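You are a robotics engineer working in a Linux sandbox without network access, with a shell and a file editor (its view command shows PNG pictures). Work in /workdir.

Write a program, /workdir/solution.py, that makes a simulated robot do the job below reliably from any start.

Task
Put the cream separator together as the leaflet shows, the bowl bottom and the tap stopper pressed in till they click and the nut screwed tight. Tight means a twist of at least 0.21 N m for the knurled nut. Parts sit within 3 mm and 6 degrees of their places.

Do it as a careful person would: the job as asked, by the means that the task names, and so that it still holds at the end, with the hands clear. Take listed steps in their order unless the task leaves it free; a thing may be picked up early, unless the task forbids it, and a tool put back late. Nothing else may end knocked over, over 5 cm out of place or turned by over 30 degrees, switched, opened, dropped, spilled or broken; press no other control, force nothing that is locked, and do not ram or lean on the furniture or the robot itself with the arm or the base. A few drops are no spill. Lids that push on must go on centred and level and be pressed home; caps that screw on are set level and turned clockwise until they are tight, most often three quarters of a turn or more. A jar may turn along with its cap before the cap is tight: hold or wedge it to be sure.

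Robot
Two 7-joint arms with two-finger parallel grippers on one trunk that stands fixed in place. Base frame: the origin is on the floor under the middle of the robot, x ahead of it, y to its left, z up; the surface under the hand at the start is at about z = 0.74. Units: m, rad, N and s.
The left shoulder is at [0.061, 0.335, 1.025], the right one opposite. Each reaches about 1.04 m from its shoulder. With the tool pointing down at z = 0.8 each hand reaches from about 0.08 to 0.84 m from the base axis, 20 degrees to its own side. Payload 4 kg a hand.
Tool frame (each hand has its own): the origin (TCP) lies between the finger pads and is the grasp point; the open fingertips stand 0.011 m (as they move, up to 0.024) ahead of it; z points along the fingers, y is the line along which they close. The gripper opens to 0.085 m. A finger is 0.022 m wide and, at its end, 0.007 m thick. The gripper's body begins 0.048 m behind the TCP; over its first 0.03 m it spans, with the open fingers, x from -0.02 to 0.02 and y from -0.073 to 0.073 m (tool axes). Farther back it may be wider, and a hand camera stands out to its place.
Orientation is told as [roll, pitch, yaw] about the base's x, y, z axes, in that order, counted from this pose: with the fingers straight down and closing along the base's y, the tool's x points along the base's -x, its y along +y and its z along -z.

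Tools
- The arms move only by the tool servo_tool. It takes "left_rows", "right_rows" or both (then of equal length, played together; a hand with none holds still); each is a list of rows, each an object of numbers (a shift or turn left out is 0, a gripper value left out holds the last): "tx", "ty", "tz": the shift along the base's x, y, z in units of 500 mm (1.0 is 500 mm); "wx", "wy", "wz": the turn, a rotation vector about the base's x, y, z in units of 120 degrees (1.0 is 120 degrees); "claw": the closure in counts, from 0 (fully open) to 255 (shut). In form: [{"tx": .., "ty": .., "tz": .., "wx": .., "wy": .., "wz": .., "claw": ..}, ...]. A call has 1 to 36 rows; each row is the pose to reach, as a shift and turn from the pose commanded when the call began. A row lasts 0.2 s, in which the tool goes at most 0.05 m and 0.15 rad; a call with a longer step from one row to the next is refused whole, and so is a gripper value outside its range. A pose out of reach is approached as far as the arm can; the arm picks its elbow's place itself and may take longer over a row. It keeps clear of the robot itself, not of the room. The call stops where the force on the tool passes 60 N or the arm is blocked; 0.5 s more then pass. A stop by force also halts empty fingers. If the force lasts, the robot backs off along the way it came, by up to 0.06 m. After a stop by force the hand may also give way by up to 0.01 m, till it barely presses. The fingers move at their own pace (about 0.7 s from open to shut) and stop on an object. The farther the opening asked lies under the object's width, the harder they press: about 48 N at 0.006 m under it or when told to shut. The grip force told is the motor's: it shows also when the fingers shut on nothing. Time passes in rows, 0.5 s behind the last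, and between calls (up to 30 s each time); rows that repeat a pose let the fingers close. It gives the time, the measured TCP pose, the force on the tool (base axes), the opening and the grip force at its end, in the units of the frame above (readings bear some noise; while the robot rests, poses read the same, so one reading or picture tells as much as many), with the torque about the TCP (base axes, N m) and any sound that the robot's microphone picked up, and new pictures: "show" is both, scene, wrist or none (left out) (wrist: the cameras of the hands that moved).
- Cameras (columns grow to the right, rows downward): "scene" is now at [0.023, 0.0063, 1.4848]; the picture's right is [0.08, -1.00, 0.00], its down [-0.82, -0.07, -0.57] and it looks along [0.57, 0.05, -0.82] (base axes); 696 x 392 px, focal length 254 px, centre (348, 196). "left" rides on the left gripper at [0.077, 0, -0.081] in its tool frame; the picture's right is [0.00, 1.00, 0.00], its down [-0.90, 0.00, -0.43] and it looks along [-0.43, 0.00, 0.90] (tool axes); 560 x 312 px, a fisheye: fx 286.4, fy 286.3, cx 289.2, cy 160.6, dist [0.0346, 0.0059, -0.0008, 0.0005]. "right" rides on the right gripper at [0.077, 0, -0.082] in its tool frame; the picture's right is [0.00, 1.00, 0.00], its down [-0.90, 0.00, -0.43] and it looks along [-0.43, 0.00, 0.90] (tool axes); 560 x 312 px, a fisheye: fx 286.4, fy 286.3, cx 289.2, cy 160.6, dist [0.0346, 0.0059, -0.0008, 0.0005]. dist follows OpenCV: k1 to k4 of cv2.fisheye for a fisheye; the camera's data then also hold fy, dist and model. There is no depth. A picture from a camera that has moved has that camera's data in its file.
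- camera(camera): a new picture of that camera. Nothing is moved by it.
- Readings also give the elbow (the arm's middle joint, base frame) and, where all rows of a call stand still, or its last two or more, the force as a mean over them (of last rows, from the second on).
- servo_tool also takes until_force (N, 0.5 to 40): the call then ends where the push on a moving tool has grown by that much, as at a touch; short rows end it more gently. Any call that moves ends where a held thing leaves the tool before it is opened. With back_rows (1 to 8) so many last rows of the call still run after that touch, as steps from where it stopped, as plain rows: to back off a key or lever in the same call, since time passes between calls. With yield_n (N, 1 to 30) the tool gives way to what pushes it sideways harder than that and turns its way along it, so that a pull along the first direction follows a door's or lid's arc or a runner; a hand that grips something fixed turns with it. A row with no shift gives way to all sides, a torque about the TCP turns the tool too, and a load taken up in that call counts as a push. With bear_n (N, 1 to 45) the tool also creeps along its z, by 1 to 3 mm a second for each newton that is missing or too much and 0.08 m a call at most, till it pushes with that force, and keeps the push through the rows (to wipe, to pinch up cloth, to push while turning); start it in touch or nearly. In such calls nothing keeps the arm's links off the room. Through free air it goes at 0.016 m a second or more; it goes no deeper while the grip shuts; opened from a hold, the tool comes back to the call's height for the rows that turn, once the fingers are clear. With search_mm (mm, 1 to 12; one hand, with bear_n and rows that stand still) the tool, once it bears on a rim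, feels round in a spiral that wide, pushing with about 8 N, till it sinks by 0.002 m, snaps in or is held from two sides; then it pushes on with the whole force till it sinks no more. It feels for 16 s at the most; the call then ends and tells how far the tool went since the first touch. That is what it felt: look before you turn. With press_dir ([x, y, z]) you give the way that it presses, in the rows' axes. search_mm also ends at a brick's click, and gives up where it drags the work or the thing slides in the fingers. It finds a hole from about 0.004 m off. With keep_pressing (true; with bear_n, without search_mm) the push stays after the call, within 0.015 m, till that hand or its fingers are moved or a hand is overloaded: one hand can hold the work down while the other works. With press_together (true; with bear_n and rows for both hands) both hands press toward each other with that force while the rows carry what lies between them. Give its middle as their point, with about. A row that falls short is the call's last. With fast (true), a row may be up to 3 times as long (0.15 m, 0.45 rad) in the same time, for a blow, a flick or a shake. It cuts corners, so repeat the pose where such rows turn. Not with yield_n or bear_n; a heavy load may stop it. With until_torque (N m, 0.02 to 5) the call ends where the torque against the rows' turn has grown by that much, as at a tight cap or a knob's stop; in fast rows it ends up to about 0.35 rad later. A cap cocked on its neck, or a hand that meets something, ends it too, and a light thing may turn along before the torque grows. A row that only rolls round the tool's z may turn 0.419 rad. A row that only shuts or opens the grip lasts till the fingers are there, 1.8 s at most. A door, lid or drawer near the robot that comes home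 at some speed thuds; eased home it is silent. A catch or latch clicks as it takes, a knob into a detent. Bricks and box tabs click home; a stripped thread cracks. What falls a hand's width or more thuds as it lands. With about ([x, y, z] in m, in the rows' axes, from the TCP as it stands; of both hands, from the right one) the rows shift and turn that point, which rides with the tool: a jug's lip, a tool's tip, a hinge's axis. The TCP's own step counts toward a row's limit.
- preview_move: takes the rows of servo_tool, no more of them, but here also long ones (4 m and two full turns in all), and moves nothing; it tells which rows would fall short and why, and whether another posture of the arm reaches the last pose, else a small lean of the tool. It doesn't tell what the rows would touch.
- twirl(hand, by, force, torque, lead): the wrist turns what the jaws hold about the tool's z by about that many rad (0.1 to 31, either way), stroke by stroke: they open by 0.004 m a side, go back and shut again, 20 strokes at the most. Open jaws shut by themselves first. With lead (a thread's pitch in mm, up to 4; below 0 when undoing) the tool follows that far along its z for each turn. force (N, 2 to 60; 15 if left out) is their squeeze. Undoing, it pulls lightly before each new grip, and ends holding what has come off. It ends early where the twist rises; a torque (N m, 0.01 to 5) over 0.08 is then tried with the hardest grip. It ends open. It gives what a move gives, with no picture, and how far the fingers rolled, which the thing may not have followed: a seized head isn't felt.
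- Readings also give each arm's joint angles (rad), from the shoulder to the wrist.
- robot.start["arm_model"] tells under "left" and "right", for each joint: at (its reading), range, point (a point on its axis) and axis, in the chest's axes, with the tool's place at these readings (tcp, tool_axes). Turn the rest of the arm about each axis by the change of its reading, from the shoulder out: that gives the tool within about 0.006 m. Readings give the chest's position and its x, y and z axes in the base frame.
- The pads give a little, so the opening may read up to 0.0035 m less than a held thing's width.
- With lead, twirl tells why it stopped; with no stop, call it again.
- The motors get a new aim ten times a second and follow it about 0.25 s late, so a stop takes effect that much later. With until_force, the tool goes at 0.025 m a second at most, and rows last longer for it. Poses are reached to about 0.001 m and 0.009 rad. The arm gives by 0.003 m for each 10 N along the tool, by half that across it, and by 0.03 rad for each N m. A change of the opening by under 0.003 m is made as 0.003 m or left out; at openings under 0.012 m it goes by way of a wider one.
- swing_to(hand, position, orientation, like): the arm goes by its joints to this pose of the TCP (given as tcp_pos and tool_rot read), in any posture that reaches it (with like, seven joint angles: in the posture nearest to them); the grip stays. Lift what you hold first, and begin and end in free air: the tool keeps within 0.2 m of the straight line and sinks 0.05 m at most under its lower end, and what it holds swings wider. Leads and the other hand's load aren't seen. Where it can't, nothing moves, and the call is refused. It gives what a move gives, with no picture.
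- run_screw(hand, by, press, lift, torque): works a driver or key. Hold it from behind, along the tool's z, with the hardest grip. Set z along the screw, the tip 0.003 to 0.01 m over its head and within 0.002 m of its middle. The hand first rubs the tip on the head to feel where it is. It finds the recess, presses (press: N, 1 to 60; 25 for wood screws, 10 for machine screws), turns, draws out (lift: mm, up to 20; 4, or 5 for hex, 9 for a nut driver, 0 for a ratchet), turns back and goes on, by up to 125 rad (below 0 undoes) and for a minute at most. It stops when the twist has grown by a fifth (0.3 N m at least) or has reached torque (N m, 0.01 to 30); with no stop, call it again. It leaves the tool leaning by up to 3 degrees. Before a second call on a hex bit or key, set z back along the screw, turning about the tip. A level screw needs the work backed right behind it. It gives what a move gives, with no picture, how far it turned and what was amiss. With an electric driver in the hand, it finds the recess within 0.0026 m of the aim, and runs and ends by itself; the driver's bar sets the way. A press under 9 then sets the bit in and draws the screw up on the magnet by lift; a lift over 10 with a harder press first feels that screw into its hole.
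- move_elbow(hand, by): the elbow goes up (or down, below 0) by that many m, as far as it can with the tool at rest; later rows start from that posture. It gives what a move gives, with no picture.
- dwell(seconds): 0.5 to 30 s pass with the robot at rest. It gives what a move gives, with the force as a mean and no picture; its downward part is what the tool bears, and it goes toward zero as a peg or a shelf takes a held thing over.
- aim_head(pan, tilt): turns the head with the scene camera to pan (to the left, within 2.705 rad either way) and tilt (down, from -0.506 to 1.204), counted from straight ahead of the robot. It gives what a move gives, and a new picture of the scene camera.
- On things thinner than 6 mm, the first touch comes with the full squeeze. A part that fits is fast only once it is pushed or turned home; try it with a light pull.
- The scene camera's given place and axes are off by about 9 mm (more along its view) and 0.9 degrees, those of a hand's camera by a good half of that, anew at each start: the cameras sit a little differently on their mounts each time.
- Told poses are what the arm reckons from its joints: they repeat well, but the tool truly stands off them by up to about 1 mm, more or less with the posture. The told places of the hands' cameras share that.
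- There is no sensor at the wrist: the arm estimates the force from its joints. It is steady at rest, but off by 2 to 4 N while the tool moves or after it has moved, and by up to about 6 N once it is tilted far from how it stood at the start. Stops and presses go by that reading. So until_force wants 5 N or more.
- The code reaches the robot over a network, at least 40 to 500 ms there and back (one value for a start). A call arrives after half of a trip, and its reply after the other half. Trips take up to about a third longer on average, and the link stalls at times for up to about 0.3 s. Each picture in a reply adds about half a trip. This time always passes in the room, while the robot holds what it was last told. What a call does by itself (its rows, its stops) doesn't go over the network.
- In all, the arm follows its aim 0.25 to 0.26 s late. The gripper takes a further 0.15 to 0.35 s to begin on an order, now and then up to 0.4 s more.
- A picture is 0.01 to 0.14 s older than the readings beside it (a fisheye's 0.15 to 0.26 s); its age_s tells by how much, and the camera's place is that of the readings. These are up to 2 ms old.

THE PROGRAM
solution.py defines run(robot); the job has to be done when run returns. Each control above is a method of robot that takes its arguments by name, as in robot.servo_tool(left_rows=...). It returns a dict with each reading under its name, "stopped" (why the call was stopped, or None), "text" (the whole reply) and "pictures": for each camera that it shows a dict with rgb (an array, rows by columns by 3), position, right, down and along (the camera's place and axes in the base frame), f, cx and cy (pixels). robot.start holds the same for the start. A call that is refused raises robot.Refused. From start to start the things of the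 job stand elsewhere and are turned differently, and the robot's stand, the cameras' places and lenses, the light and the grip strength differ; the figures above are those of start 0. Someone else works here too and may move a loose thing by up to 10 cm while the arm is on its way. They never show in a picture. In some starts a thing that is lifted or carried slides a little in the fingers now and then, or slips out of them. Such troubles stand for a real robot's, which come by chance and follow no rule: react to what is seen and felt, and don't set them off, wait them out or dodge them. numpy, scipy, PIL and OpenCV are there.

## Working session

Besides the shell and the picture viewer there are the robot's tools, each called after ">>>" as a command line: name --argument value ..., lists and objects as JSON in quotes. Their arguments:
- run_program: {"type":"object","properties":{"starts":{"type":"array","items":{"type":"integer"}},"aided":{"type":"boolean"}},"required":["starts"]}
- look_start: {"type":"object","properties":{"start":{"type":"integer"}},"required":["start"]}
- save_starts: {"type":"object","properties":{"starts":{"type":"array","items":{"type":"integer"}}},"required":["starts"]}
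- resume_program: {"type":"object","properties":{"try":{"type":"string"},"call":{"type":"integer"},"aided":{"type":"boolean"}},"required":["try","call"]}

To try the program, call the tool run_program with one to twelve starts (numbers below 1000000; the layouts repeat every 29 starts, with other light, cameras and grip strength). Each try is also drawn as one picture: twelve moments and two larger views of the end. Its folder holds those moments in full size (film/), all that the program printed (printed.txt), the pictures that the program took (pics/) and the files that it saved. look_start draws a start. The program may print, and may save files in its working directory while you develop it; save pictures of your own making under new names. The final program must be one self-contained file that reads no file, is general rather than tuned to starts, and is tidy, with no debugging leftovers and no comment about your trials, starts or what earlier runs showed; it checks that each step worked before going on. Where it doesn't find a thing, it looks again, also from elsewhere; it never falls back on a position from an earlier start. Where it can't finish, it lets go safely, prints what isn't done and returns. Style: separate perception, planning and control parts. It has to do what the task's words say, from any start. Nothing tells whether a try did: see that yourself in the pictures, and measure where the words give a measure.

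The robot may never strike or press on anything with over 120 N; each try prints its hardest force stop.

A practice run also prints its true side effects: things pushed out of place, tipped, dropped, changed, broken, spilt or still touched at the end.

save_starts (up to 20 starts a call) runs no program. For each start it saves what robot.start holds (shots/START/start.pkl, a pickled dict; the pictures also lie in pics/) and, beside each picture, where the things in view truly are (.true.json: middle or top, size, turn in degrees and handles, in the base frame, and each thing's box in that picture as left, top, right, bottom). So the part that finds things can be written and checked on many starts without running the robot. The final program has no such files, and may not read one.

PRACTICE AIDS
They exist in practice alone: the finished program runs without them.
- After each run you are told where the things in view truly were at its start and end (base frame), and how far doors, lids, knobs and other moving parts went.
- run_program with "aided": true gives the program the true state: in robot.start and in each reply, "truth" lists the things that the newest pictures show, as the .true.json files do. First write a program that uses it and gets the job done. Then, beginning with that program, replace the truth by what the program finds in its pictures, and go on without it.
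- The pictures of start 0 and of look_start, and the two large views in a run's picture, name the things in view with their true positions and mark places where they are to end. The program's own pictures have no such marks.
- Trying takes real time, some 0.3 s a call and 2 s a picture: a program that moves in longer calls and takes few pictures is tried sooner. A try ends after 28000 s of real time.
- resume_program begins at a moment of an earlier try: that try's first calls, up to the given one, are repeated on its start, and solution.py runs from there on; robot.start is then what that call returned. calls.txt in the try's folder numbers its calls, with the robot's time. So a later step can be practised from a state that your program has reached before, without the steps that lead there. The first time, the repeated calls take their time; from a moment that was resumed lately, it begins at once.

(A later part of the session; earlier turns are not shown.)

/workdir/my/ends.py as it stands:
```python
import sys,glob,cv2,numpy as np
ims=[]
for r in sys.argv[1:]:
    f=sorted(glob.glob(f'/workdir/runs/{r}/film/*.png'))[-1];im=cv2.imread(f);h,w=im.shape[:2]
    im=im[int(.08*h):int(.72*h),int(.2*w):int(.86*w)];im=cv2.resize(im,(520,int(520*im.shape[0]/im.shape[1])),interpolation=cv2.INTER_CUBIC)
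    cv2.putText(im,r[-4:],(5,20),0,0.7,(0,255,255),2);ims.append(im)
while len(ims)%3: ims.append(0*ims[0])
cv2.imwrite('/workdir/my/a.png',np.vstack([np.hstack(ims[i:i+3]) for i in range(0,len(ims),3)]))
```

View /workdir/my/a.png

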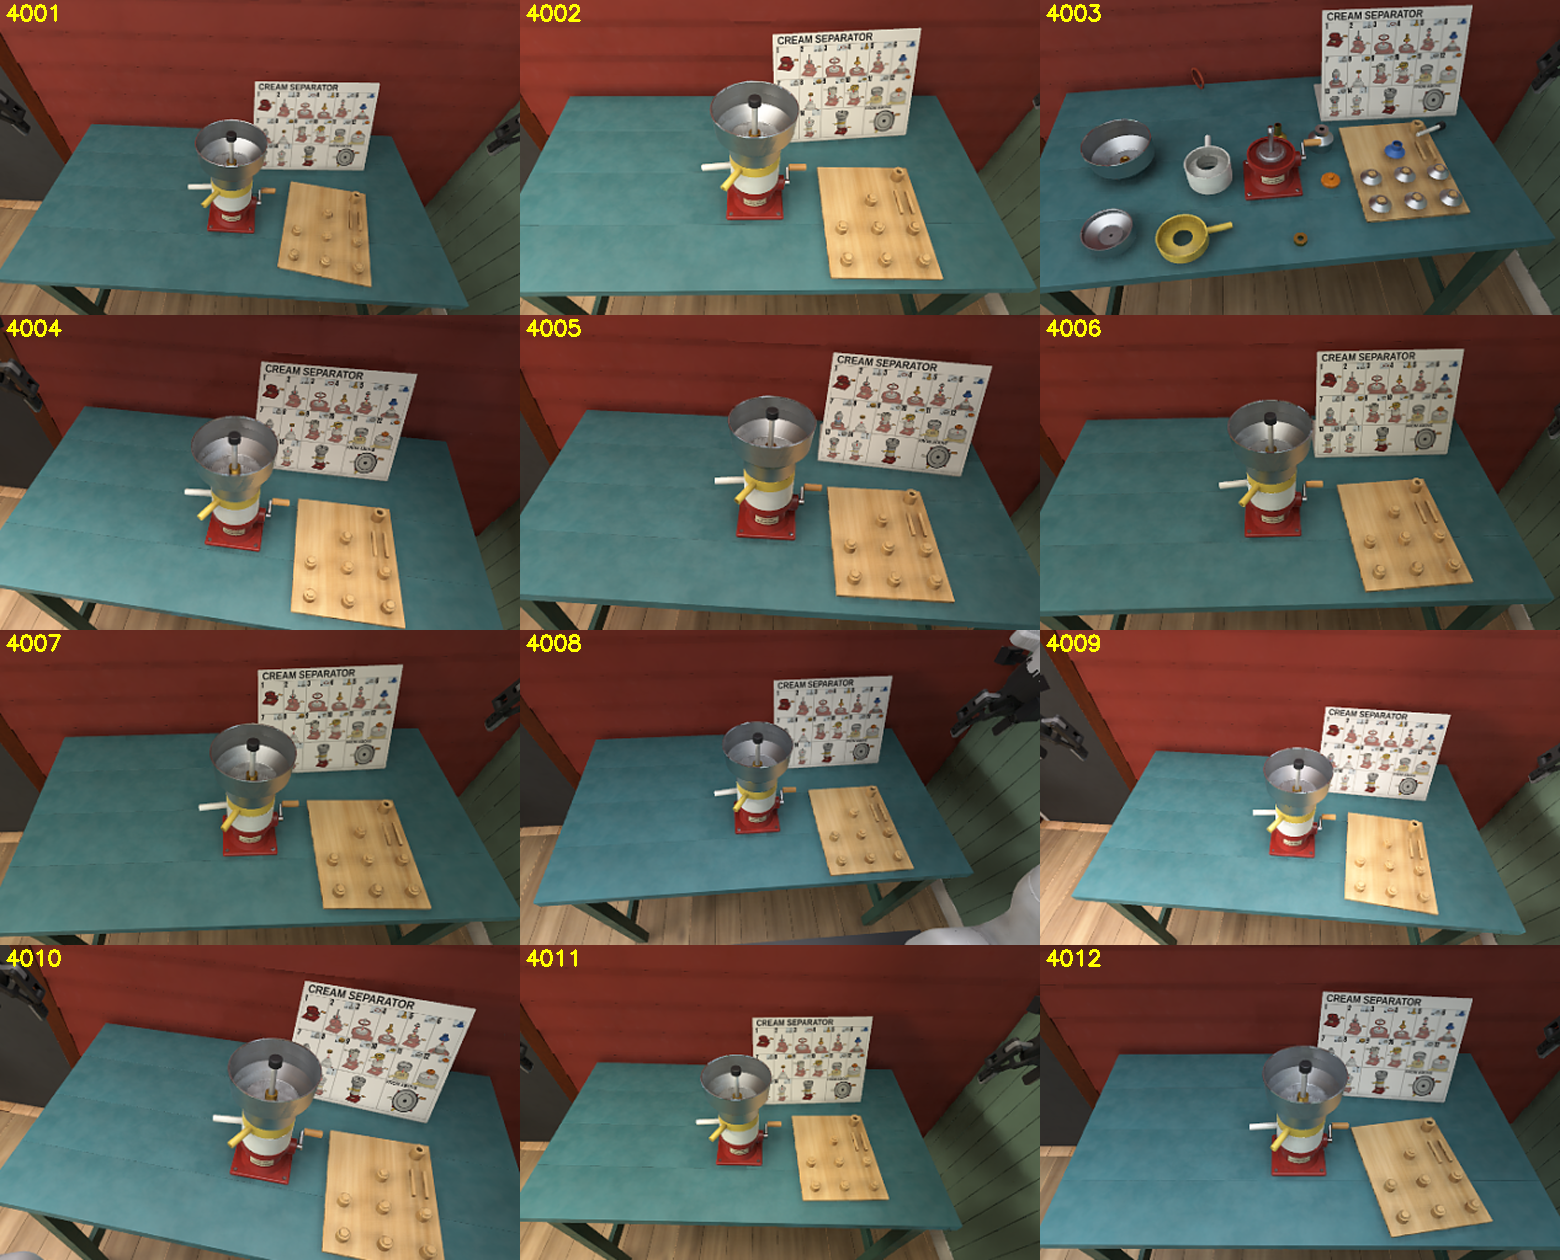

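>>> run_program --starts '[4013,4014,4015,4016,4017,4018,4019,4020,4021,4022,4023,4024]'

```text
start 4013: the program ran to its end; ended at 1667 s after 684 calls; force stops 0; side effects: none; picture: runs/049_start4013/film.png
truly, at the start (base frame, m): rubber ring middle [0.588, -0.363, 0.762], turned -87.0 degrees; milk distributor middle [0.694, -0.045, 0.765], turned 31.0 degrees; cone disc middle [0.402, -0.193, 0.77], turned -87.0 degrees; cone disc middle [0.407, -0.283, 0.77], turned -87.0 degrees; cone disc middle [0.412, -0.373, 0.77], turned -87.0 degrees; cone disc middle [0.49, -0.188, 0.77], turned -87.0 degrees; cone disc middle [0.495, -0.278, 0.77], turned -87.0 degrees; cone disc middle [0.5, -0.368, 0.77], turned -87.0 degrees; necked disc middle [0.583, -0.273, 0.776], turned -87.0 degrees; bowl hood middle [0.705, -0.292, 0.781], turned -27.0 degrees; skim milk spout middle [0.804, 0.138, 0.774], turned -124.0 degrees; cream spout middle [0.448, 0.241, 0.758], turned 81.0 degrees; float chamber middle [0.467, 0.541, 0.76], turned -18.0 degrees; milk tank middle [0.666, 0.463, 0.786], turned -94.0 degrees; milk float middle [0.423, 0.08, 0.752], turned 95.0 degrees; bowl bottom middle [0.573, -0.124, 0.766], turned 107.0 degrees
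truly, at the end (base frame, m): skim milk spout middle [0.575, 0.085, 0.865], turned -92.0 degrees; cream spout middle [0.553, 0.059, 0.91], turned -89.0 degrees; float chamber middle [0.575, 0.051, 0.941], turned -56.0 degrees; milk tank middle [0.576, 0.051, 1.0], turned -142.0 degrees; tap stopper middle [0.576, 0.051, 1.017], turned -113.0 degrees
Step 18: the tap stopper caught on its way down.
The separator is assembled.

start 4014: the program ran to its end; ended at 1449 s after 679 calls; force stops 1, the hardest at 60 N; side effects: none; picture: runs/049_start4014/film.png
truly, at the start (base frame, m): rubber ring middle [0.667, -0.349, 0.762], turned -88.0 degrees; milk distributor middle [0.63, -0.069, 0.765], turned 80.0 degrees; cone disc middle [0.487, -0.174, 0.77], turned -88.0 degrees; cone disc middle [0.489, -0.264, 0.77], turned -88.0 degrees; cone disc middle [0.492, -0.354, 0.77], turned -88.0 degrees; cone disc middle [0.575, -0.172, 0.77], turned -88.0 degrees; cone disc middle [0.577, -0.262, 0.77], turned -88.0 degrees; cone disc middle [0.58, -0.352, 0.77], turned -88.0 degrees; necked disc middle [0.665, -0.259, 0.776], turned -88.0 degrees; bowl hood middle [0.78, -0.273, 0.781], turned 104.0 degrees; skim milk spout middle [0.887, 0.105, 0.774], turned -139.0 degrees; cream spout middle [0.52, 0.21, 0.758], turned -92.0 degrees; float chamber middle [0.524, 0.412, 0.76], turned 163.0 degrees; milk tank middle [0.755, 0.406, 0.786], turned 21.0 degrees; milk float middle [0.477, 0.05, 0.752], turned -12.0 degrees; bowl bottom middle [0.5, -0.05, 0.762], turned 174.0 degrees
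truly, at the end (base frame, m): skim milk spout middle [0.676, 0.085, 0.865], turned -90.0 degrees; cream spout middle [0.655, 0.057, 0.91], turned -90.0 degrees; float chamber middle [0.675, 0.05, 0.941], turned 82.0 degrees; milk tank middle [0.676, 0.051, 1.0], turned -8.0 degrees; tap stopper middle [0.676, 0.051, 1.017], turned -111.0 degrees
Step 1: the milk float is not where it was.
The separator is assembled.

start 4015: the program ran to its end; ended at 1302 s after 635 calls; force stops 0; side effects: none; picture: runs/049_start4015/film.png
truly, at the start (base frame, m): rubber ring middle [0.571, -0.485, 0.762], turned -90.0 degrees; milk distributor middle [0.709, -0.048, 0.765], turned -23.0 degrees; cone disc middle [0.395, -0.305, 0.77], turned -90.0 degrees; cone disc middle [0.395, -0.395, 0.77], turned -90.0 degrees; cone disc middle [0.395, -0.485, 0.77], turned -90.0 degrees; cone disc middle [0.483, -0.305, 0.77], turned -90.0 degrees; cone disc middle [0.483, -0.395, 0.77], turned -90.0 degrees; cone disc middle [0.483, -0.485, 0.77], turned -90.0 degrees; necked disc middle [0.571, -0.395, 0.776], turned -90.0 degrees; bowl hood middle [0.708, -0.274, 0.777], turned -44.0 degrees; skim milk spout middle [0.724, 0.071, 0.774], turned -175.0 degrees; cream spout middle [0.473, 0.132, 0.758], turned -2.0 degrees; float chamber middle [0.46, 0.362, 0.76], turned 91.0 degrees; milk tank middle [0.737, 0.293, 0.786], turned -118.0 degrees; milk float middle [0.379, -0.172, 0.752], turned 163.0 degrees; bowl bottom middle [0.562, -0.575, 0.762], turned 6.0 degrees
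truly, at the end (base frame, m): skim milk spout middle [0.576, -0.066, 0.865], turned -90.0 degrees; cream spout middle [0.556, -0.093, 0.91], turned -89.0 degrees; float chamber middle [0.576, -0.1, 0.941], turned 85.0 degrees; milk tank middle [0.576, -0.1, 1.0], turned -158.0 degrees; tap stopper middle [0.576, -0.1, 1.017], turned -175.0 degrees; drying board middle [0.527, -0.395, 0.76], turned -90.0 degrees
The separator is assembled.

start 4016: the program ran to its end; ended at 1524 s after 756 calls; force stops 0; side effects: none; picture: runs/049_start4016/film.png
truly, at the start (base frame, m): rubber ring middle [0.653, -0.361, 0.762], turned -91.0 degrees; milk distributor middle [0.82, -0.395, 0.765], turned -77.0 degrees; cone disc middle [0.481, -0.177, 0.77], turned -91.0 degrees; cone disc middle [0.479, -0.267, 0.77], turned -91.0 degrees; cone disc middle [0.477, -0.357, 0.77], turned -91.0 degrees; cone disc middle [0.568, -0.179, 0.77], turned -91.0 degrees; cone disc middle [0.567, -0.269, 0.77], turned -91.0 degrees; cone disc middle [0.565, -0.359, 0.77], turned -91.0 degrees; necked disc middle [0.655, -0.271, 0.776], turned -91.0 degrees; bowl hood middle [0.742, -0.273, 0.781], turned -91.0 degrees; skim milk spout middle [0.85, 0.184, 0.774], turned 103.0 degrees; cream spout middle [0.547, 0.252, 0.758], turned -33.0 degrees; float chamber middle [0.582, 0.532, 0.76], turned 35.0 degrees; milk tank middle [0.878, 0.438, 0.786], turned -37.0 degrees; bowl bottom middle [0.549, 0.025, 0.762], turned 44.0 degrees; knurled nut middle [0.704, 0.166, 0.746], turned -81.0 degrees
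truly, at the end (base frame, m): skim milk spout middle [0.675, 0.085, 0.865], turned -90.0 degrees; cream spout middle [0.654, 0.058, 0.91], turned -89.0 degrees; float chamber middle [0.675, 0.051, 0.941], turned 34.0 degrees; milk tank middle [0.675, 0.05, 1.0], turned -158.0 degrees; tap stopper middle [0.675, 0.05, 1.017], turned -81.0 degrees
Step 3: the milk distributor caught on its way down.
Step 12: the knurled nut is not where it was.
Step 14: the cream spout caught on its way down.
Step 14: the cream spout caught on its way down.
The separator is assembled.

start 4017: the program ran to its end; ended at 1282 s after 671 calls; force stops 1, the hardest at 60 N; side effects: none; picture: runs/049_start4017/film.png
truly, at the start (base frame, m): rubber ring middle [0.603, -0.378, 0.762], turned -92.0 degrees; milk distributor middle [0.688, -0.485, 0.765], turned 19.0 degrees; cone disc middle [0.434, -0.192, 0.77], turned -92.0 degrees; cone disc middle [0.431, -0.282, 0.77], turned -92.0 degrees; cone disc middle [0.427, -0.371, 0.77], turned -92.0 degrees; cone disc middle [0.522, -0.195, 0.77], turned -92.0 degrees; cone disc middle [0.519, -0.285, 0.77], turned -92.0 degrees; cone disc middle [0.515, -0.375, 0.77], turned -92.0 degrees; necked disc middle [0.607, -0.288, 0.776], turned -92.0 degrees; bowl hood middle [0.621, -0.203, 0.781], turned -7.0 degrees; skim milk spout middle [0.78, 0.2, 0.774], turned 106.0 degrees; cream spout middle [0.491, 0.178, 0.758], turned -28.0 degrees; float chamber middle [0.473, 0.374, 0.76], turned 70.0 degrees; milk tank middle [0.693, 0.449, 0.786], turned -171.0 degrees; milk float middle [0.463, -0.053, 0.752], turned 133.0 degrees; bowl bottom middle [0.716, -0.062, 0.762], turned 81.0 degrees
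truly, at the end (base frame, m): skim milk spout middle [0.625, 0.035, 0.865], turned -90.0 degrees; cream spout middle [0.604, 0.007, 0.91], turned -90.0 degrees; float chamber middle [0.626, 0.0, 0.941], turned 53.0 degrees; milk tank middle [0.625, 0.0, 1.0], turned 143.0 degrees; tap stopper middle [0.625, 0.0, 1.017], turned -110.0 degrees
The separator is assembled.

start 4018: the program ran to its end; ended at 1359 s after 697 calls; force stops 1, the hardest at 60 N; side effects: none; picture: runs/049_start4018/film.png
truly, at the start (base frame, m): rubber ring middle [0.571, -0.285, 0.762], turned -90.0 degrees; milk distributor middle [0.621, -0.055, 0.773], turned -76.0 degrees; cone disc middle [0.395, -0.105, 0.77], turned -90.0 degrees; cone disc middle [0.395, -0.195, 0.77], turned -90.0 degrees; cone disc middle [0.395, -0.285, 0.77], turned -90.0 degrees; cone disc middle [0.483, -0.105, 0.77], turned -90.0 degrees; cone disc middle [0.483, -0.195, 0.77], turned -90.0 degrees; cone disc middle [0.483, -0.285, 0.77], turned -90.0 degrees; necked disc middle [0.571, -0.195, 0.776], turned -90.0 degrees; bowl hood middle [0.723, -0.319, 0.776], turned 93.0 degrees; skim milk spout middle [0.747, 0.152, 0.774], turned 99.0 degrees; cream spout middle [0.497, 0.277, 0.758], turned -36.0 degrees; float chamber middle [0.511, 0.494, 0.76], turned -115.0 degrees; milk tank middle [0.744, 0.389, 0.786], turned 71.0 degrees; milk float middle [0.404, 0.092, 0.752], turned 7.0 degrees; bowl bottom middle [0.469, -0.014, 0.762], turned -179.0 degrees
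truly, at the end (base frame, m): skim milk spout middle [0.577, 0.135, 0.865], turned -92.0 degrees; cream spout middle [0.556, 0.107, 0.91], turned -89.0 degrees; float chamber middle [0.576, 0.1, 0.941], turned -157.0 degrees; milk tank middle [0.575, 0.1, 1.0], turned 38.0 degrees; tap stopper middle [0.575, 0.1, 1.017], turned -69.0 degrees
Step 2: the rubber ring does not sit right.
Step 13: the skim milk spout caught on its way down.
The separator is assembled.

start 4019: the program ran to its end; ended at 1303 s after 604 calls; force stops 0; side effects: none; picture: runs/049_start4019/film.png
truly, at the start (base frame, m): rubber ring middle [0.581, -0.456, 0.762], turned -89.0 degrees; milk distributor middle [0.695, -0.206, 0.77], turned 79.0 degrees; cone disc middle [0.403, -0.279, 0.77], turned -89.0 degrees; cone disc middle [0.404, -0.369, 0.77], turned -89.0 degrees; cone disc middle [0.405, -0.459, 0.77], turned -89.0 degrees; cone disc middle [0.491, -0.277, 0.77], turned -89.0 degrees; cone disc middle [0.492, -0.367, 0.77], turned -89.0 degrees; cone disc middle [0.493, -0.457, 0.77], turned -89.0 degrees; necked disc middle [0.58, -0.366, 0.776], turned -89.0 degrees; bowl hood middle [0.677, -0.447, 0.781], turned -89.0 degrees; skim milk spout middle [0.748, 0.1, 0.774], turned -178.0 degrees; cream spout middle [0.447, 0.105, 0.758], turned 26.0 degrees; float chamber middle [0.434, 0.315, 0.76], turned 160.0 degrees; milk tank middle [0.661, 0.376, 0.786], turned 107.0 degrees; milk float middle [0.401, -0.079, 0.752], turned 115.0 degrees; bowl bottom middle [0.704, -0.072, 0.762], turned 63.0 degrees
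truly, at the end (base frame, m): skim milk spout middle [0.575, -0.016, 0.865], turned -91.0 degrees; cream spout middle [0.555, -0.043, 0.91], turned -90.0 degrees; float chamber middle [0.576, -0.05, 0.941], turned 133.0 degrees; milk tank middle [0.575, -0.051, 1.0], turned 68.0 degrees; tap stopper middle [0.575, -0.051, 1.017], turned -66.0 degrees; drying board middle [0.537, -0.367, 0.76], turned -89.0 degrees
The separator is assembled.

start 4020: the program ran to its end; ended at 1319 s after 706 calls; force stops 0; side effects: none; picture: runs/049_start4020/film.png
truly, at the start (base frame, m): rubber ring middle [0.616, -0.342, 0.762], turned -88.0 degrees; milk distributor middle [0.768, -0.394, 0.765], turned 81.0 degrees; cone disc middle [0.432, -0.169, 0.77], turned -88.0 degrees; cone disc middle [0.436, -0.259, 0.77], turned -88.0 degrees; cone disc middle [0.44, -0.349, 0.77], turned -88.0 degrees; cone disc middle [0.52, -0.166, 0.77], turned -88.0 degrees; cone disc middle [0.524, -0.256, 0.77], turned -88.0 degrees; cone disc middle [0.528, -0.346, 0.77], turned -88.0 degrees; necked disc middle [0.612, -0.252, 0.776], turned -88.0 degrees; bowl hood middle [0.7, -0.248, 0.781], turned -88.0 degrees; skim milk spout middle [0.72, 0.2, 0.774], turned -6.0 degrees; cream spout middle [0.459, 0.185, 0.758], turned 7.0 degrees; float chamber middle [0.52, 0.405, 0.76], turned -117.0 degrees; milk tank middle [0.794, 0.423, 0.786], turned 9.0 degrees; milk float middle [0.508, -0.068, 0.752], turned 177.0 degrees; bowl bottom middle [0.82, -0.023, 0.762], turned -88.0 degrees
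truly, at the end (base frame, m): skim milk spout middle [0.625, 0.084, 0.865], turned -89.0 degrees; cream spout middle [0.604, 0.056, 0.91], turned -90.0 degrees; float chamber middle [0.625, 0.048, 0.941], turned -152.0 degrees; milk tank middle [0.625, 0.049, 1.0], turned -36.0 degrees; tap stopper middle [0.625, 0.049, 1.017], turned 24.0 degrees
Step 18: the tap stopper slipped out of the fingers.
Step 18: the tap stopper slipped out of the fingers.
The separator is assembled.

start 4021: the program ran to its end; ended at 1550 s after 799 calls; force stops 0; side effects: none; picture: runs/049_start4021/film.png
truly, at the start (base frame, m): rubber ring middle [0.571, -0.335, 0.762], turned -90.0 degrees; milk distributor middle [0.581, -0.15, 0.775], turned 57.0 degrees; cone disc middle [0.395, -0.155, 0.77], turned -90.0 degrees; cone disc middle [0.395, -0.245, 0.77], turned -90.0 degrees; cone disc middle [0.395, -0.335, 0.77], turned -90.0 degrees; cone disc middle [0.483, -0.155, 0.77], turned -90.0 degrees; cone disc middle [0.483, -0.245, 0.77], turned -90.0 degrees; cone disc middle [0.483, -0.335, 0.77], turned -90.0 degrees; necked disc middle [0.571, -0.245, 0.776], turned -90.0 degrees; bowl hood middle [0.653, -0.469, 0.771], turned -161.0 degrees; skim milk spout middle [0.726, 0.098, 0.774], turned 59.0 degrees; cream spout middle [0.405, 0.212, 0.758], turned 125.0 degrees; float chamber middle [0.504, 0.425, 0.76], turned -34.0 degrees; milk tank middle [0.763, 0.4, 0.786], turned 92.0 degrees; milk float middle [0.507, -0.053, 0.752], turned -17.0 degrees; bowl bottom middle [0.775, -0.328, 0.762], turned 0.0 degrees
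truly, at the end (base frame, m): skim milk spout middle [0.575, 0.084, 0.865], turned -90.0 degrees; cream spout middle [0.555, 0.057, 0.91], turned -90.0 degrees; float chamber middle [0.575, 0.049, 0.941], turned -63.0 degrees; milk tank middle [0.576, 0.05, 1.0], turned 62.0 degrees; tap stopper middle [0.576, 0.05, 1.017], turned -145.0 degrees
Step 1: the bowl bottom slipped out of the fingers.
Step 12: the knurled nut slipped out of the fingers.
Step 15: the float chamber slipped out of the fingers.
Step 17: the milk tank slipped out of the fingers.
The separator is assembled.

start 4022: the program ran to its end; ended at 1413 s after 672 calls; force stops 0; side effects: none; picture: runs/049_start4022/film.png
truly, at the start (base frame, m): rubber ring middle [0.568, -0.315, 0.762], turned -98.0 degrees; milk distributor middle [0.565, -0.445, 0.765], turned -66.0 degrees; cone disc middle [0.417, -0.113, 0.77], turned -98.0 degrees; cone disc middle [0.405, -0.203, 0.77], turned -98.0 degrees; cone disc middle [0.393, -0.292, 0.77], turned -98.0 degrees; cone disc middle [0.504, -0.125, 0.77], turned -98.0 degrees; cone disc middle [0.492, -0.214, 0.77], turned -98.0 degrees; cone disc middle [0.48, -0.303, 0.77], turned -98.0 degrees; necked disc middle [0.58, -0.226, 0.776], turned -98.0 degrees; bowl hood middle [0.71, -0.127, 0.778], turned 154.0 degrees; skim milk spout middle [0.674, 0.218, 0.774], turned 176.0 degrees; cream spout middle [0.449, 0.231, 0.758], turned 17.0 degrees; float chamber middle [0.463, 0.483, 0.76], turned 105.0 degrees; milk tank middle [0.677, 0.46, 0.786], turned 48.0 degrees; milk float middle [0.413, 0.074, 0.752], turned -119.0 degrees; bowl bottom middle [0.726, 0.025, 0.762], turned -136.0 degrees
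truly, at the end (base frame, m): skim milk spout middle [0.576, 0.085, 0.865], turned -90.0 degrees; cream spout middle [0.555, 0.057, 0.91], turned -89.0 degrees; float chamber middle [0.576, 0.05, 0.941], turned 57.0 degrees; milk tank middle [0.575, 0.05, 1.0], turned 5.0 degrees; tap stopper middle [0.575, 0.05, 1.017], turned -143.0 degrees
Step 1: the bowl bottom slipped out of the fingers.
The separator is assembled.

start 4023: the program ran to its end; ended at 1663 s after 731 calls; force stops 0; side effects: none; picture: runs/049_start4023/film.png
truly, at the start (base frame, m): rubber ring middle [0.621, -0.435, 0.762], turned -90.0 degrees; milk distributor middle [0.543, -0.571, 0.765], turned -140.0 degrees; cone disc middle [0.445, -0.255, 0.77], turned -90.0 degrees; cone disc middle [0.445, -0.345, 0.77], turned -90.0 degrees; cone disc middle [0.445, -0.435, 0.77], turned -90.0 degrees; cone disc middle [0.533, -0.255, 0.77], turned -90.0 degrees; cone disc middle [0.533, -0.345, 0.77], turned -90.0 degrees; cone disc middle [0.533, -0.435, 0.77], turned -90.0 degrees; necked disc middle [0.621, -0.345, 0.776], turned -90.0 degrees; bowl hood middle [0.627, -0.221, 0.781], turned 102.0 degrees; skim milk spout middle [0.791, 0.088, 0.774], turned -5.0 degrees; cream spout middle [0.495, -0.029, 0.758], turned 45.0 degrees; float chamber middle [0.504, 0.341, 0.76], turned 158.0 degrees; milk tank middle [0.827, 0.322, 0.786], turned 159.0 degrees; bowl bottom middle [0.739, -0.241, 0.767], turned -172.0 degrees; knurled nut middle [0.797, -0.076, 0.746], turned -110.0 degrees
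truly, at the end (base frame, m): skim milk spout middle [0.625, -0.015, 0.865], turned -89.0 degrees; cream spout middle [0.604, -0.042, 0.91], turned -90.0 degrees; float chamber middle [0.626, -0.049, 0.941], turned 141.0 degrees; milk tank middle [0.626, -0.051, 1.0], turned 127.0 degrees; tap stopper middle [0.626, -0.051, 1.017], turned -119.0 degrees; drying board middle [0.577, -0.345, 0.76], turned -90.0 degrees
Step 15: the float chamber is not where it was.
The separator is assembled.

start 4024: the program ran to its end; ended at 1330 s after 646 calls; force stops 0; side effects: none; picture: runs/049_start4024/film.png
truly, at the start (base frame, m): rubber ring middle [0.521, -0.335, 0.762], turned -90.0 degrees; milk distributor middle [0.675, 0.047, 0.765], turned 174.0 degrees; cone disc middle [0.345, -0.155, 0.77], turned -90.0 degrees; cone disc middle [0.345, -0.245, 0.77], turned -90.0 degrees; cone disc middle [0.345, -0.335, 0.77], turned -90.0 degrees; cone disc middle [0.433, -0.155, 0.77], turned -90.0 degrees; cone disc middle [0.433, -0.245, 0.77], turned -90.0 degrees; cone disc middle [0.433, -0.335, 0.77], turned -90.0 degrees; necked disc middle [0.521, -0.245, 0.776], turned -90.0 degrees; bowl hood middle [0.622, -0.209, 0.781], turned -85.0 degrees; skim milk spout middle [0.684, 0.22, 0.774], turned 134.0 degrees; cream spout middle [0.37, 0.191, 0.758], turned -109.0 degrees; float chamber middle [0.411, 0.538, 0.76], turned 85.0 degrees; milk tank middle [0.596, 0.436, 0.786], turned 0.0 degrees; milk float middle [0.678, -0.05, 0.752], turned -150.0 degrees; bowl bottom middle [0.625, -0.411, 0.767], turned 91.0 degrees
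truly, at the end (base frame, m): skim milk spout middle [0.526, 0.084, 0.865], turned -90.0 degrees; cream spout middle [0.504, 0.056, 0.91], turned -88.0 degrees; float chamber middle [0.526, 0.049, 0.941], turned 13.0 degrees; milk tank middle [0.525, 0.049, 1.0], turned -52.0 degrees; tap stopper middle [0.525, 0.049, 1.017], turned -110.0 degrees
The separator is assembled.
```

```bash
cd /workdir; md5sum solution.py my/final.py runs/049_start4024/solution.py runs/048_start4001/solution.py; ls runs | tail -4; python my/ends.py $(ls runs | grep ^049)
```

```text
bc6f2fc33385ded9dd3486a6e80d2c44  solution.py
bc6f2fc33385ded9dd3486a6e80d2c44  my/final.py
bc6f2fc33385ded9dd3486a6e80d2c44  runs/049_start4024/solution.py
bc6f2fc33385ded9dd3486a6e80d2c44  runs/048_start4001/solution.py
049_start4021
049_start4022
049_start4023
049_start4024
```

View /workdir/my/a.png

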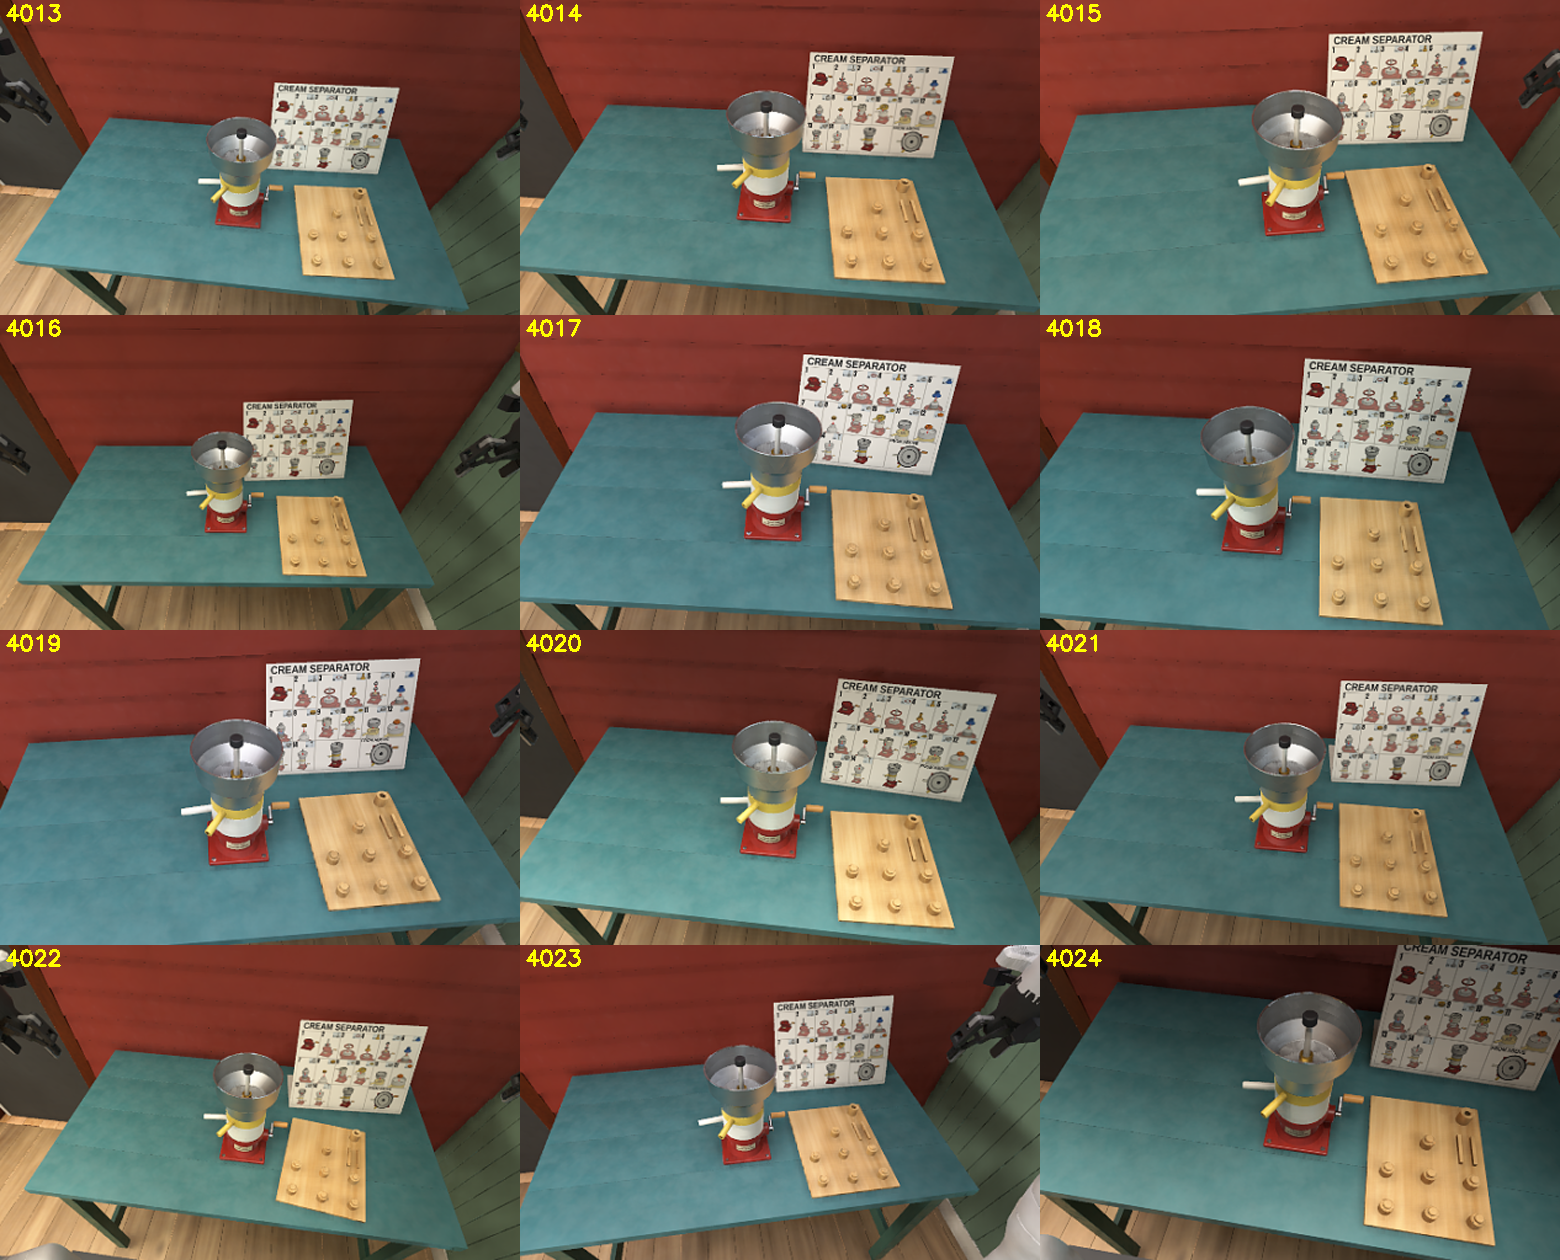

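>>> run_program --starts '[4025,4026,4027,4028,4029]'

```text
start 4025: the program ran to its end; ended at 1479 s after 651 calls; force stops 0; side effects: none; picture: runs/050_start4025/film.png
truly, at the start (base frame, m): rubber ring middle [0.609, -0.365, 0.762], turned -90.0 degrees; milk distributor middle [0.774, -0.081, 0.765], turned -27.0 degrees; cone disc middle [0.432, -0.186, 0.77], turned -90.0 degrees; cone disc middle [0.433, -0.276, 0.77], turned -90.0 degrees; cone disc middle [0.433, -0.366, 0.77], turned -90.0 degrees; cone disc middle [0.52, -0.185, 0.77], turned -90.0 degrees; cone disc middle [0.521, -0.275, 0.77], turned -90.0 degrees; cone disc middle [0.521, -0.365, 0.77], turned -90.0 degrees; necked disc middle [0.609, -0.275, 0.776], turned -90.0 degrees; bowl hood middle [0.765, -0.247, 0.776], turned -127.0 degrees; skim milk spout middle [0.815, 0.198, 0.774], turned -172.0 degrees; cream spout middle [0.532, 0.236, 0.758], turned -171.0 degrees; float chamber middle [0.573, 0.5, 0.76], turned 97.0 degrees; milk tank middle [0.78, 0.412, 0.786], turned -91.0 degrees; milk float middle [0.749, 0.065, 0.752], turned -83.0 degrees; bowl bottom middle [0.577, -0.131, 0.767], turned 152.0 degrees
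truly, at the end (base frame, m): skim milk spout middle [0.626, 0.084, 0.865], turned -90.0 degrees; cream spout middle [0.605, 0.057, 0.91], turned -90.0 degrees; float chamber middle [0.626, 0.049, 0.941], turned 55.0 degrees; milk tank middle [0.626, 0.049, 1.0], turned -129.0 degrees; tap stopper middle [0.626, 0.049, 1.017], turned -100.0 degrees
Step 16: the milk float is not where it was.
Step 18: no grip on the tap stopper had room.
The separator is assembled.

start 4026: the program ran to its end; ended at 1467 s after 742 calls; force stops 0; side effects: none; picture: runs/050_start4026/film.png
truly, at the start (base frame, m): rubber ring middle [0.671, -0.285, 0.762], turned -90.0 degrees; milk distributor middle [0.507, 0.005, 0.765], turned 157.0 degrees; cone disc middle [0.495, -0.105, 0.77], turned -90.0 degrees; cone disc middle [0.495, -0.195, 0.77], turned -90.0 degrees; cone disc middle [0.495, -0.285, 0.77], turned -90.0 degrees; cone disc middle [0.583, -0.105, 0.77], turned -90.0 degrees; cone disc middle [0.583, -0.195, 0.77], turned -90.0 degrees; cone disc middle [0.583, -0.285, 0.77], turned -90.0 degrees; necked disc middle [0.671, -0.195, 0.776], turned -90.0 degrees; bowl hood middle [0.741, -0.416, 0.771], turned -91.0 degrees; skim milk spout middle [0.858, 0.097, 0.774], turned 99.0 degrees; cream spout middle [0.472, 0.248, 0.758], turned 4.0 degrees; float chamber middle [0.543, 0.45, 0.76], turned 135.0 degrees; milk tank middle [0.911, 0.479, 0.786], turned 123.0 degrees; milk float middle [0.502, 0.111, 0.752], turned 141.0 degrees; bowl bottom middle [0.475, -0.356, 0.762], turned 163.0 degrees
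truly, at the end (base frame, m): skim milk spout middle [0.675, 0.135, 0.865], turned -90.0 degrees; cream spout middle [0.654, 0.107, 0.91], turned -90.0 degrees; float chamber middle [0.675, 0.099, 0.941], turned 128.0 degrees; milk tank middle [0.675, 0.1, 1.0], turned -173.0 degrees; tap stopper middle [0.675, 0.1, 1.017], turned -111.0 degrees
Step 13: the skim milk spout slipped out of the fingers.
Step 17: the milk tank slipped out of the fingers.
Step 17: the milk tank caught on its way down.
Step 17: the milk tank caught on its way down.
The separator is assembled.

start 4027: the program ran to its end; ended at 1355 s after 608 calls; force stops 0; side effects: none; picture: runs/050_start4027/film.png
truly, at the start (base frame, m): rubber ring middle [0.618, -0.275, 0.762], turned -88.0 degrees; milk distributor middle [0.713, -0.062, 0.775], turned -171.0 degrees; cone disc middle [0.436, -0.101, 0.77], turned -88.0 degrees; cone disc middle [0.439, -0.191, 0.77], turned -88.0 degrees; cone disc middle [0.442, -0.281, 0.77], turned -88.0 degrees; cone disc middle [0.524, -0.098, 0.77], turned -88.0 degrees; cone disc middle [0.527, -0.188, 0.77], turned -88.0 degrees; cone disc middle [0.53, -0.278, 0.77], turned -88.0 degrees; necked disc middle [0.615, -0.185, 0.776], turned -88.0 degrees; bowl hood middle [0.703, -0.183, 0.781], turned -88.0 degrees; skim milk spout middle [0.806, 0.242, 0.774], turned -149.0 degrees; cream spout middle [0.486, 0.28, 0.758], turned 26.0 degrees; float chamber middle [0.528, 0.473, 0.76], turned -24.0 degrees; milk tank middle [0.718, 0.468, 0.786], turned -83.0 degrees; milk float middle [0.786, 0.065, 0.752], turned 129.0 degrees; bowl bottom middle [0.477, -0.405, 0.762], turned -149.0 degrees
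truly, at the end (base frame, m): skim milk spout middle [0.625, 0.134, 0.865], turned -90.0 degrees; cream spout middle [0.604, 0.107, 0.91], turned -90.0 degrees; float chamber middle [0.625, 0.1, 0.941], turned -69.0 degrees; milk tank middle [0.625, 0.1, 1.0], turned -110.0 degrees; tap stopper middle [0.625, 0.1, 1.017], turned -111.0 degrees
The separator is assembled.

start 4028: the program ran to its end; ended at 1237 s after 663 calls; force stops 0; side effects: none; picture: runs/050_start4028/film.png
truly, at the start (base frame, m): rubber ring middle [0.62, -0.408, 0.762], turned -85.0 degrees; milk distributor middle [0.804, -0.074, 0.765], turned 1.0 degrees; cone disc middle [0.429, -0.244, 0.77], turned -85.0 degrees; cone disc middle [0.437, -0.334, 0.77], turned -85.0 degrees; cone disc middle [0.445, -0.423, 0.77], turned -85.0 degrees; cone disc middle [0.517, -0.236, 0.77], turned -85.0 degrees; cone disc middle [0.525, -0.326, 0.77], turned -85.0 degrees; cone disc middle [0.533, -0.416, 0.77], turned -85.0 degrees; necked disc middle [0.612, -0.318, 0.776], turned -85.0 degrees; bowl hood middle [0.7, -0.31, 0.781], turned -85.0 degrees; skim milk spout middle [0.747, 0.165, 0.774], turned -172.0 degrees; cream spout middle [0.435, 0.201, 0.758], turned -101.0 degrees; float chamber middle [0.501, 0.422, 0.76], turned -107.0 degrees; milk tank middle [0.829, 0.398, 0.786], turned 130.0 degrees; milk float middle [0.745, 0.037, 0.752], turned 0.0 degrees; bowl bottom middle [0.552, -0.14, 0.762], turned -137.0 degrees
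truly, at the end (base frame, m): skim milk spout middle [0.626, 0.034, 0.865], turned -91.0 degrees; cream spout middle [0.605, 0.007, 0.91], turned -91.0 degrees; float chamber middle [0.626, -0.001, 0.941], turned -121.0 degrees; milk tank middle [0.625, -0.001, 1.0], turned 83.0 degrees; tap stopper middle [0.625, -0.001, 1.017], turned -66.0 degrees; drying board middle [0.569, -0.322, 0.76], turned -85.0 degrees
Step 11: the fingers did not close on the bowl hood.
The separator is assembled.

start 4029: the program ran to its end; ended at 1300 s after 635 calls; force stops 0; side effects: none; picture: runs/050_start4029/film.png
truly, at the start (base frame, m): rubber ring middle [0.514, -0.351, 0.762], turned -91.0 degrees; milk distributor middle [0.526, -0.079, 0.765], turned -73.0 degrees; cone disc middle [0.342, -0.167, 0.77], turned -91.0 degrees; cone disc middle [0.34, -0.257, 0.77], turned -91.0 degrees; cone disc middle [0.338, -0.347, 0.77], turned -91.0 degrees; cone disc middle [0.43, -0.169, 0.77], turned -91.0 degrees; cone disc middle [0.428, -0.259, 0.77], turned -91.0 degrees; cone disc middle [0.426, -0.349, 0.77], turned -91.0 degrees; necked disc middle [0.516, -0.261, 0.776], turned -91.0 degrees; bowl hood middle [0.669, -0.265, 0.777], turned 151.0 degrees; skim milk spout middle [0.756, 0.2, 0.774], turned -166.0 degrees; cream spout middle [0.369, 0.196, 0.758], turned -53.0 degrees; float chamber middle [0.368, 0.407, 0.76], turned 116.0 degrees; milk tank middle [0.603, 0.433, 0.786], turned 106.0 degrees; milk float middle [0.351, 0.046, 0.752], turned 111.0 degrees; bowl bottom middle [0.633, -0.091, 0.761], turned -74.0 degrees
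truly, at the end (base frame, m): skim milk spout middle [0.526, 0.084, 0.865], turned -91.0 degrees; cream spout middle [0.504, 0.057, 0.91], turned -90.0 degrees; float chamber middle [0.526, 0.049, 0.941], turned 48.0 degrees; milk tank middle [0.525, 0.05, 1.0], turned 59.0 degrees; tap stopper middle [0.525, 0.05, 1.017], turned 51.0 degrees
The separator is assembled.
```

```bash
cd /workdir; md5sum solution.py runs/050_start4029/solution.py; python my/ends.py $(ls runs | grep ^050)
R=$(ls -d runs/048_* runs/049_* runs/050_*); echo tries $(echo $R | wc -w)
echo assembled $(for r in $R; do grep -l "is assembled" $r/printed.txt; done | wc -l)
for k in "slipped out" "caught on its way" "did not close" "does not sit right" "not where it was" "no grip on"; do echo "$k: $(for r in $R; do grep -h "$k" $r/printed.txt; done | wc -l) times in $(for r in $R; do grep -l "$k" $r/printed.txt; done | wc -l) tries"; done
grep -n "^import\|^from" solution.py; grep -n "#" solution.py | grep -v "# ====\|# ----" | cut -c1-150
```

```text
bc6f2fc33385ded9dd3486a6e80d2c44  solution.py
bc6f2fc33385ded9dd3486a6e80d2c44  runs/050_start4029/solution.py
tries 29
assembled 28
slipped out: 13 times in 7 tries
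caught on its way: 9 times in 6 tries
did not close: 3 times in 3 tries
does not sit right: 1 times in 1 tries
not where it was: 8 times in 8 tries
no grip on: 19 times in 2 tries
6:import copy
7:import itertools
8:from contextlib import suppress
9:from dataclasses import dataclass
10:from functools import cached_property, lru_cache
12:import cv2
13:import numpy as np
14:from scipy.linalg import block_diag
15:from scipy.spatial.transform import Rotation
24:# Geometry
358:# Shapes of the parts, the fixtures and the gripper (millimetres)
472:# Perception: pictures, and fitting shapes to the edges in them
475:COLOUR_WINDOWS = {  # hue in degrees, saturation, value
656:MIRRORING = {"bowl bottom": 0.85}  # how clearly the edges of a polished part show, compared with those of the others
747:# Perception: finding things on the table
756:STENCILS = {  # colour, height, weight, and a patch's middle and half sizes (mm)
1025:# Perception: keeping track of the parts
1028:PLAIN = 0.62  # the score from which no better fit is looked for
1029:FAIR = 0.48  # the score from which a part is gripped without a second look
1030:SURE = 0.42  # the score from which a fit counts as a find
1031:CHANCE = 0.34  # the score that a wrong fit may reach in clutter
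1032:EMPTY_SEAT = {"rubber ring": 0.45, "cone disc": 0.45, "milk distributor": 0.24}  # in place of CHANCE on these seats
1036:RESTING_TILTS = {  # in the order in which the parts are searched for: the most telling first
1238:# Planning: what the arms reach
1359:# Planning: grips, free room and ways
1987:# Control
2106:# The job
2765:    except Exception as reason:  # whatever ends the job, the hands have to let go and get clear
```

View /workdir/my/a.png

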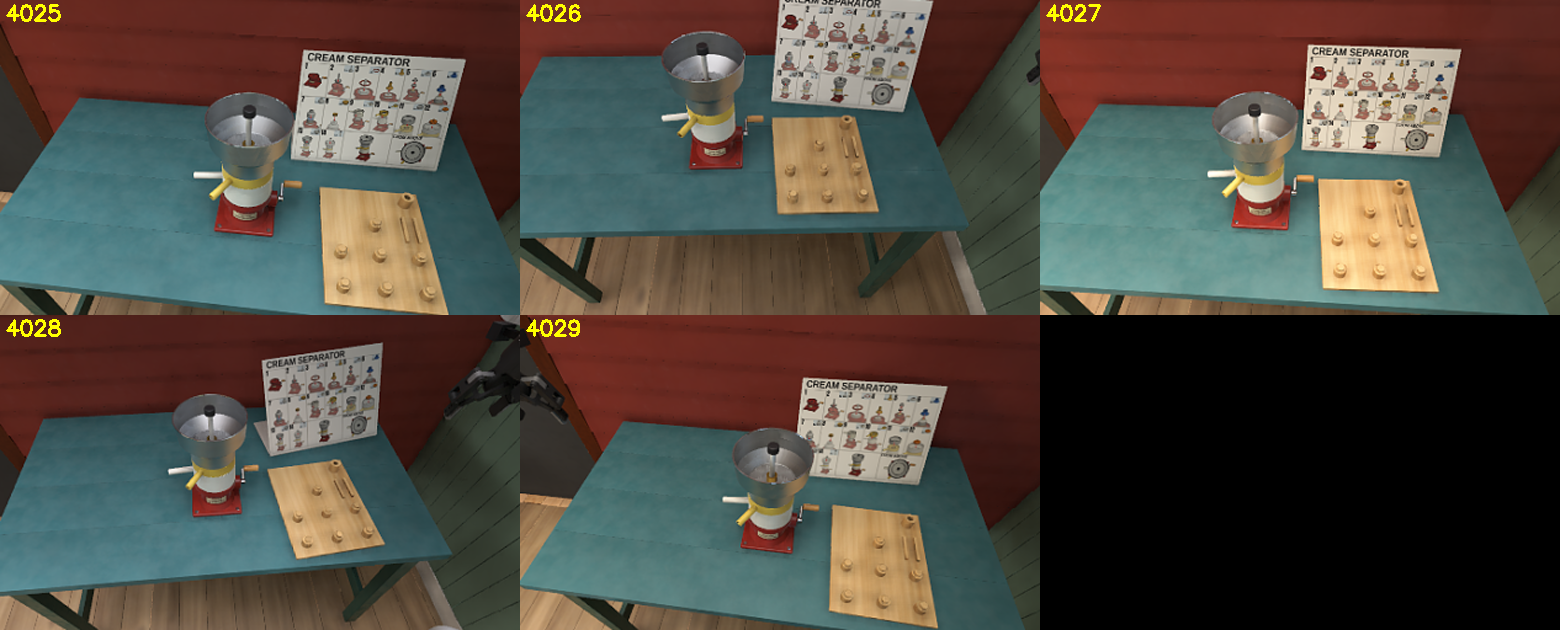

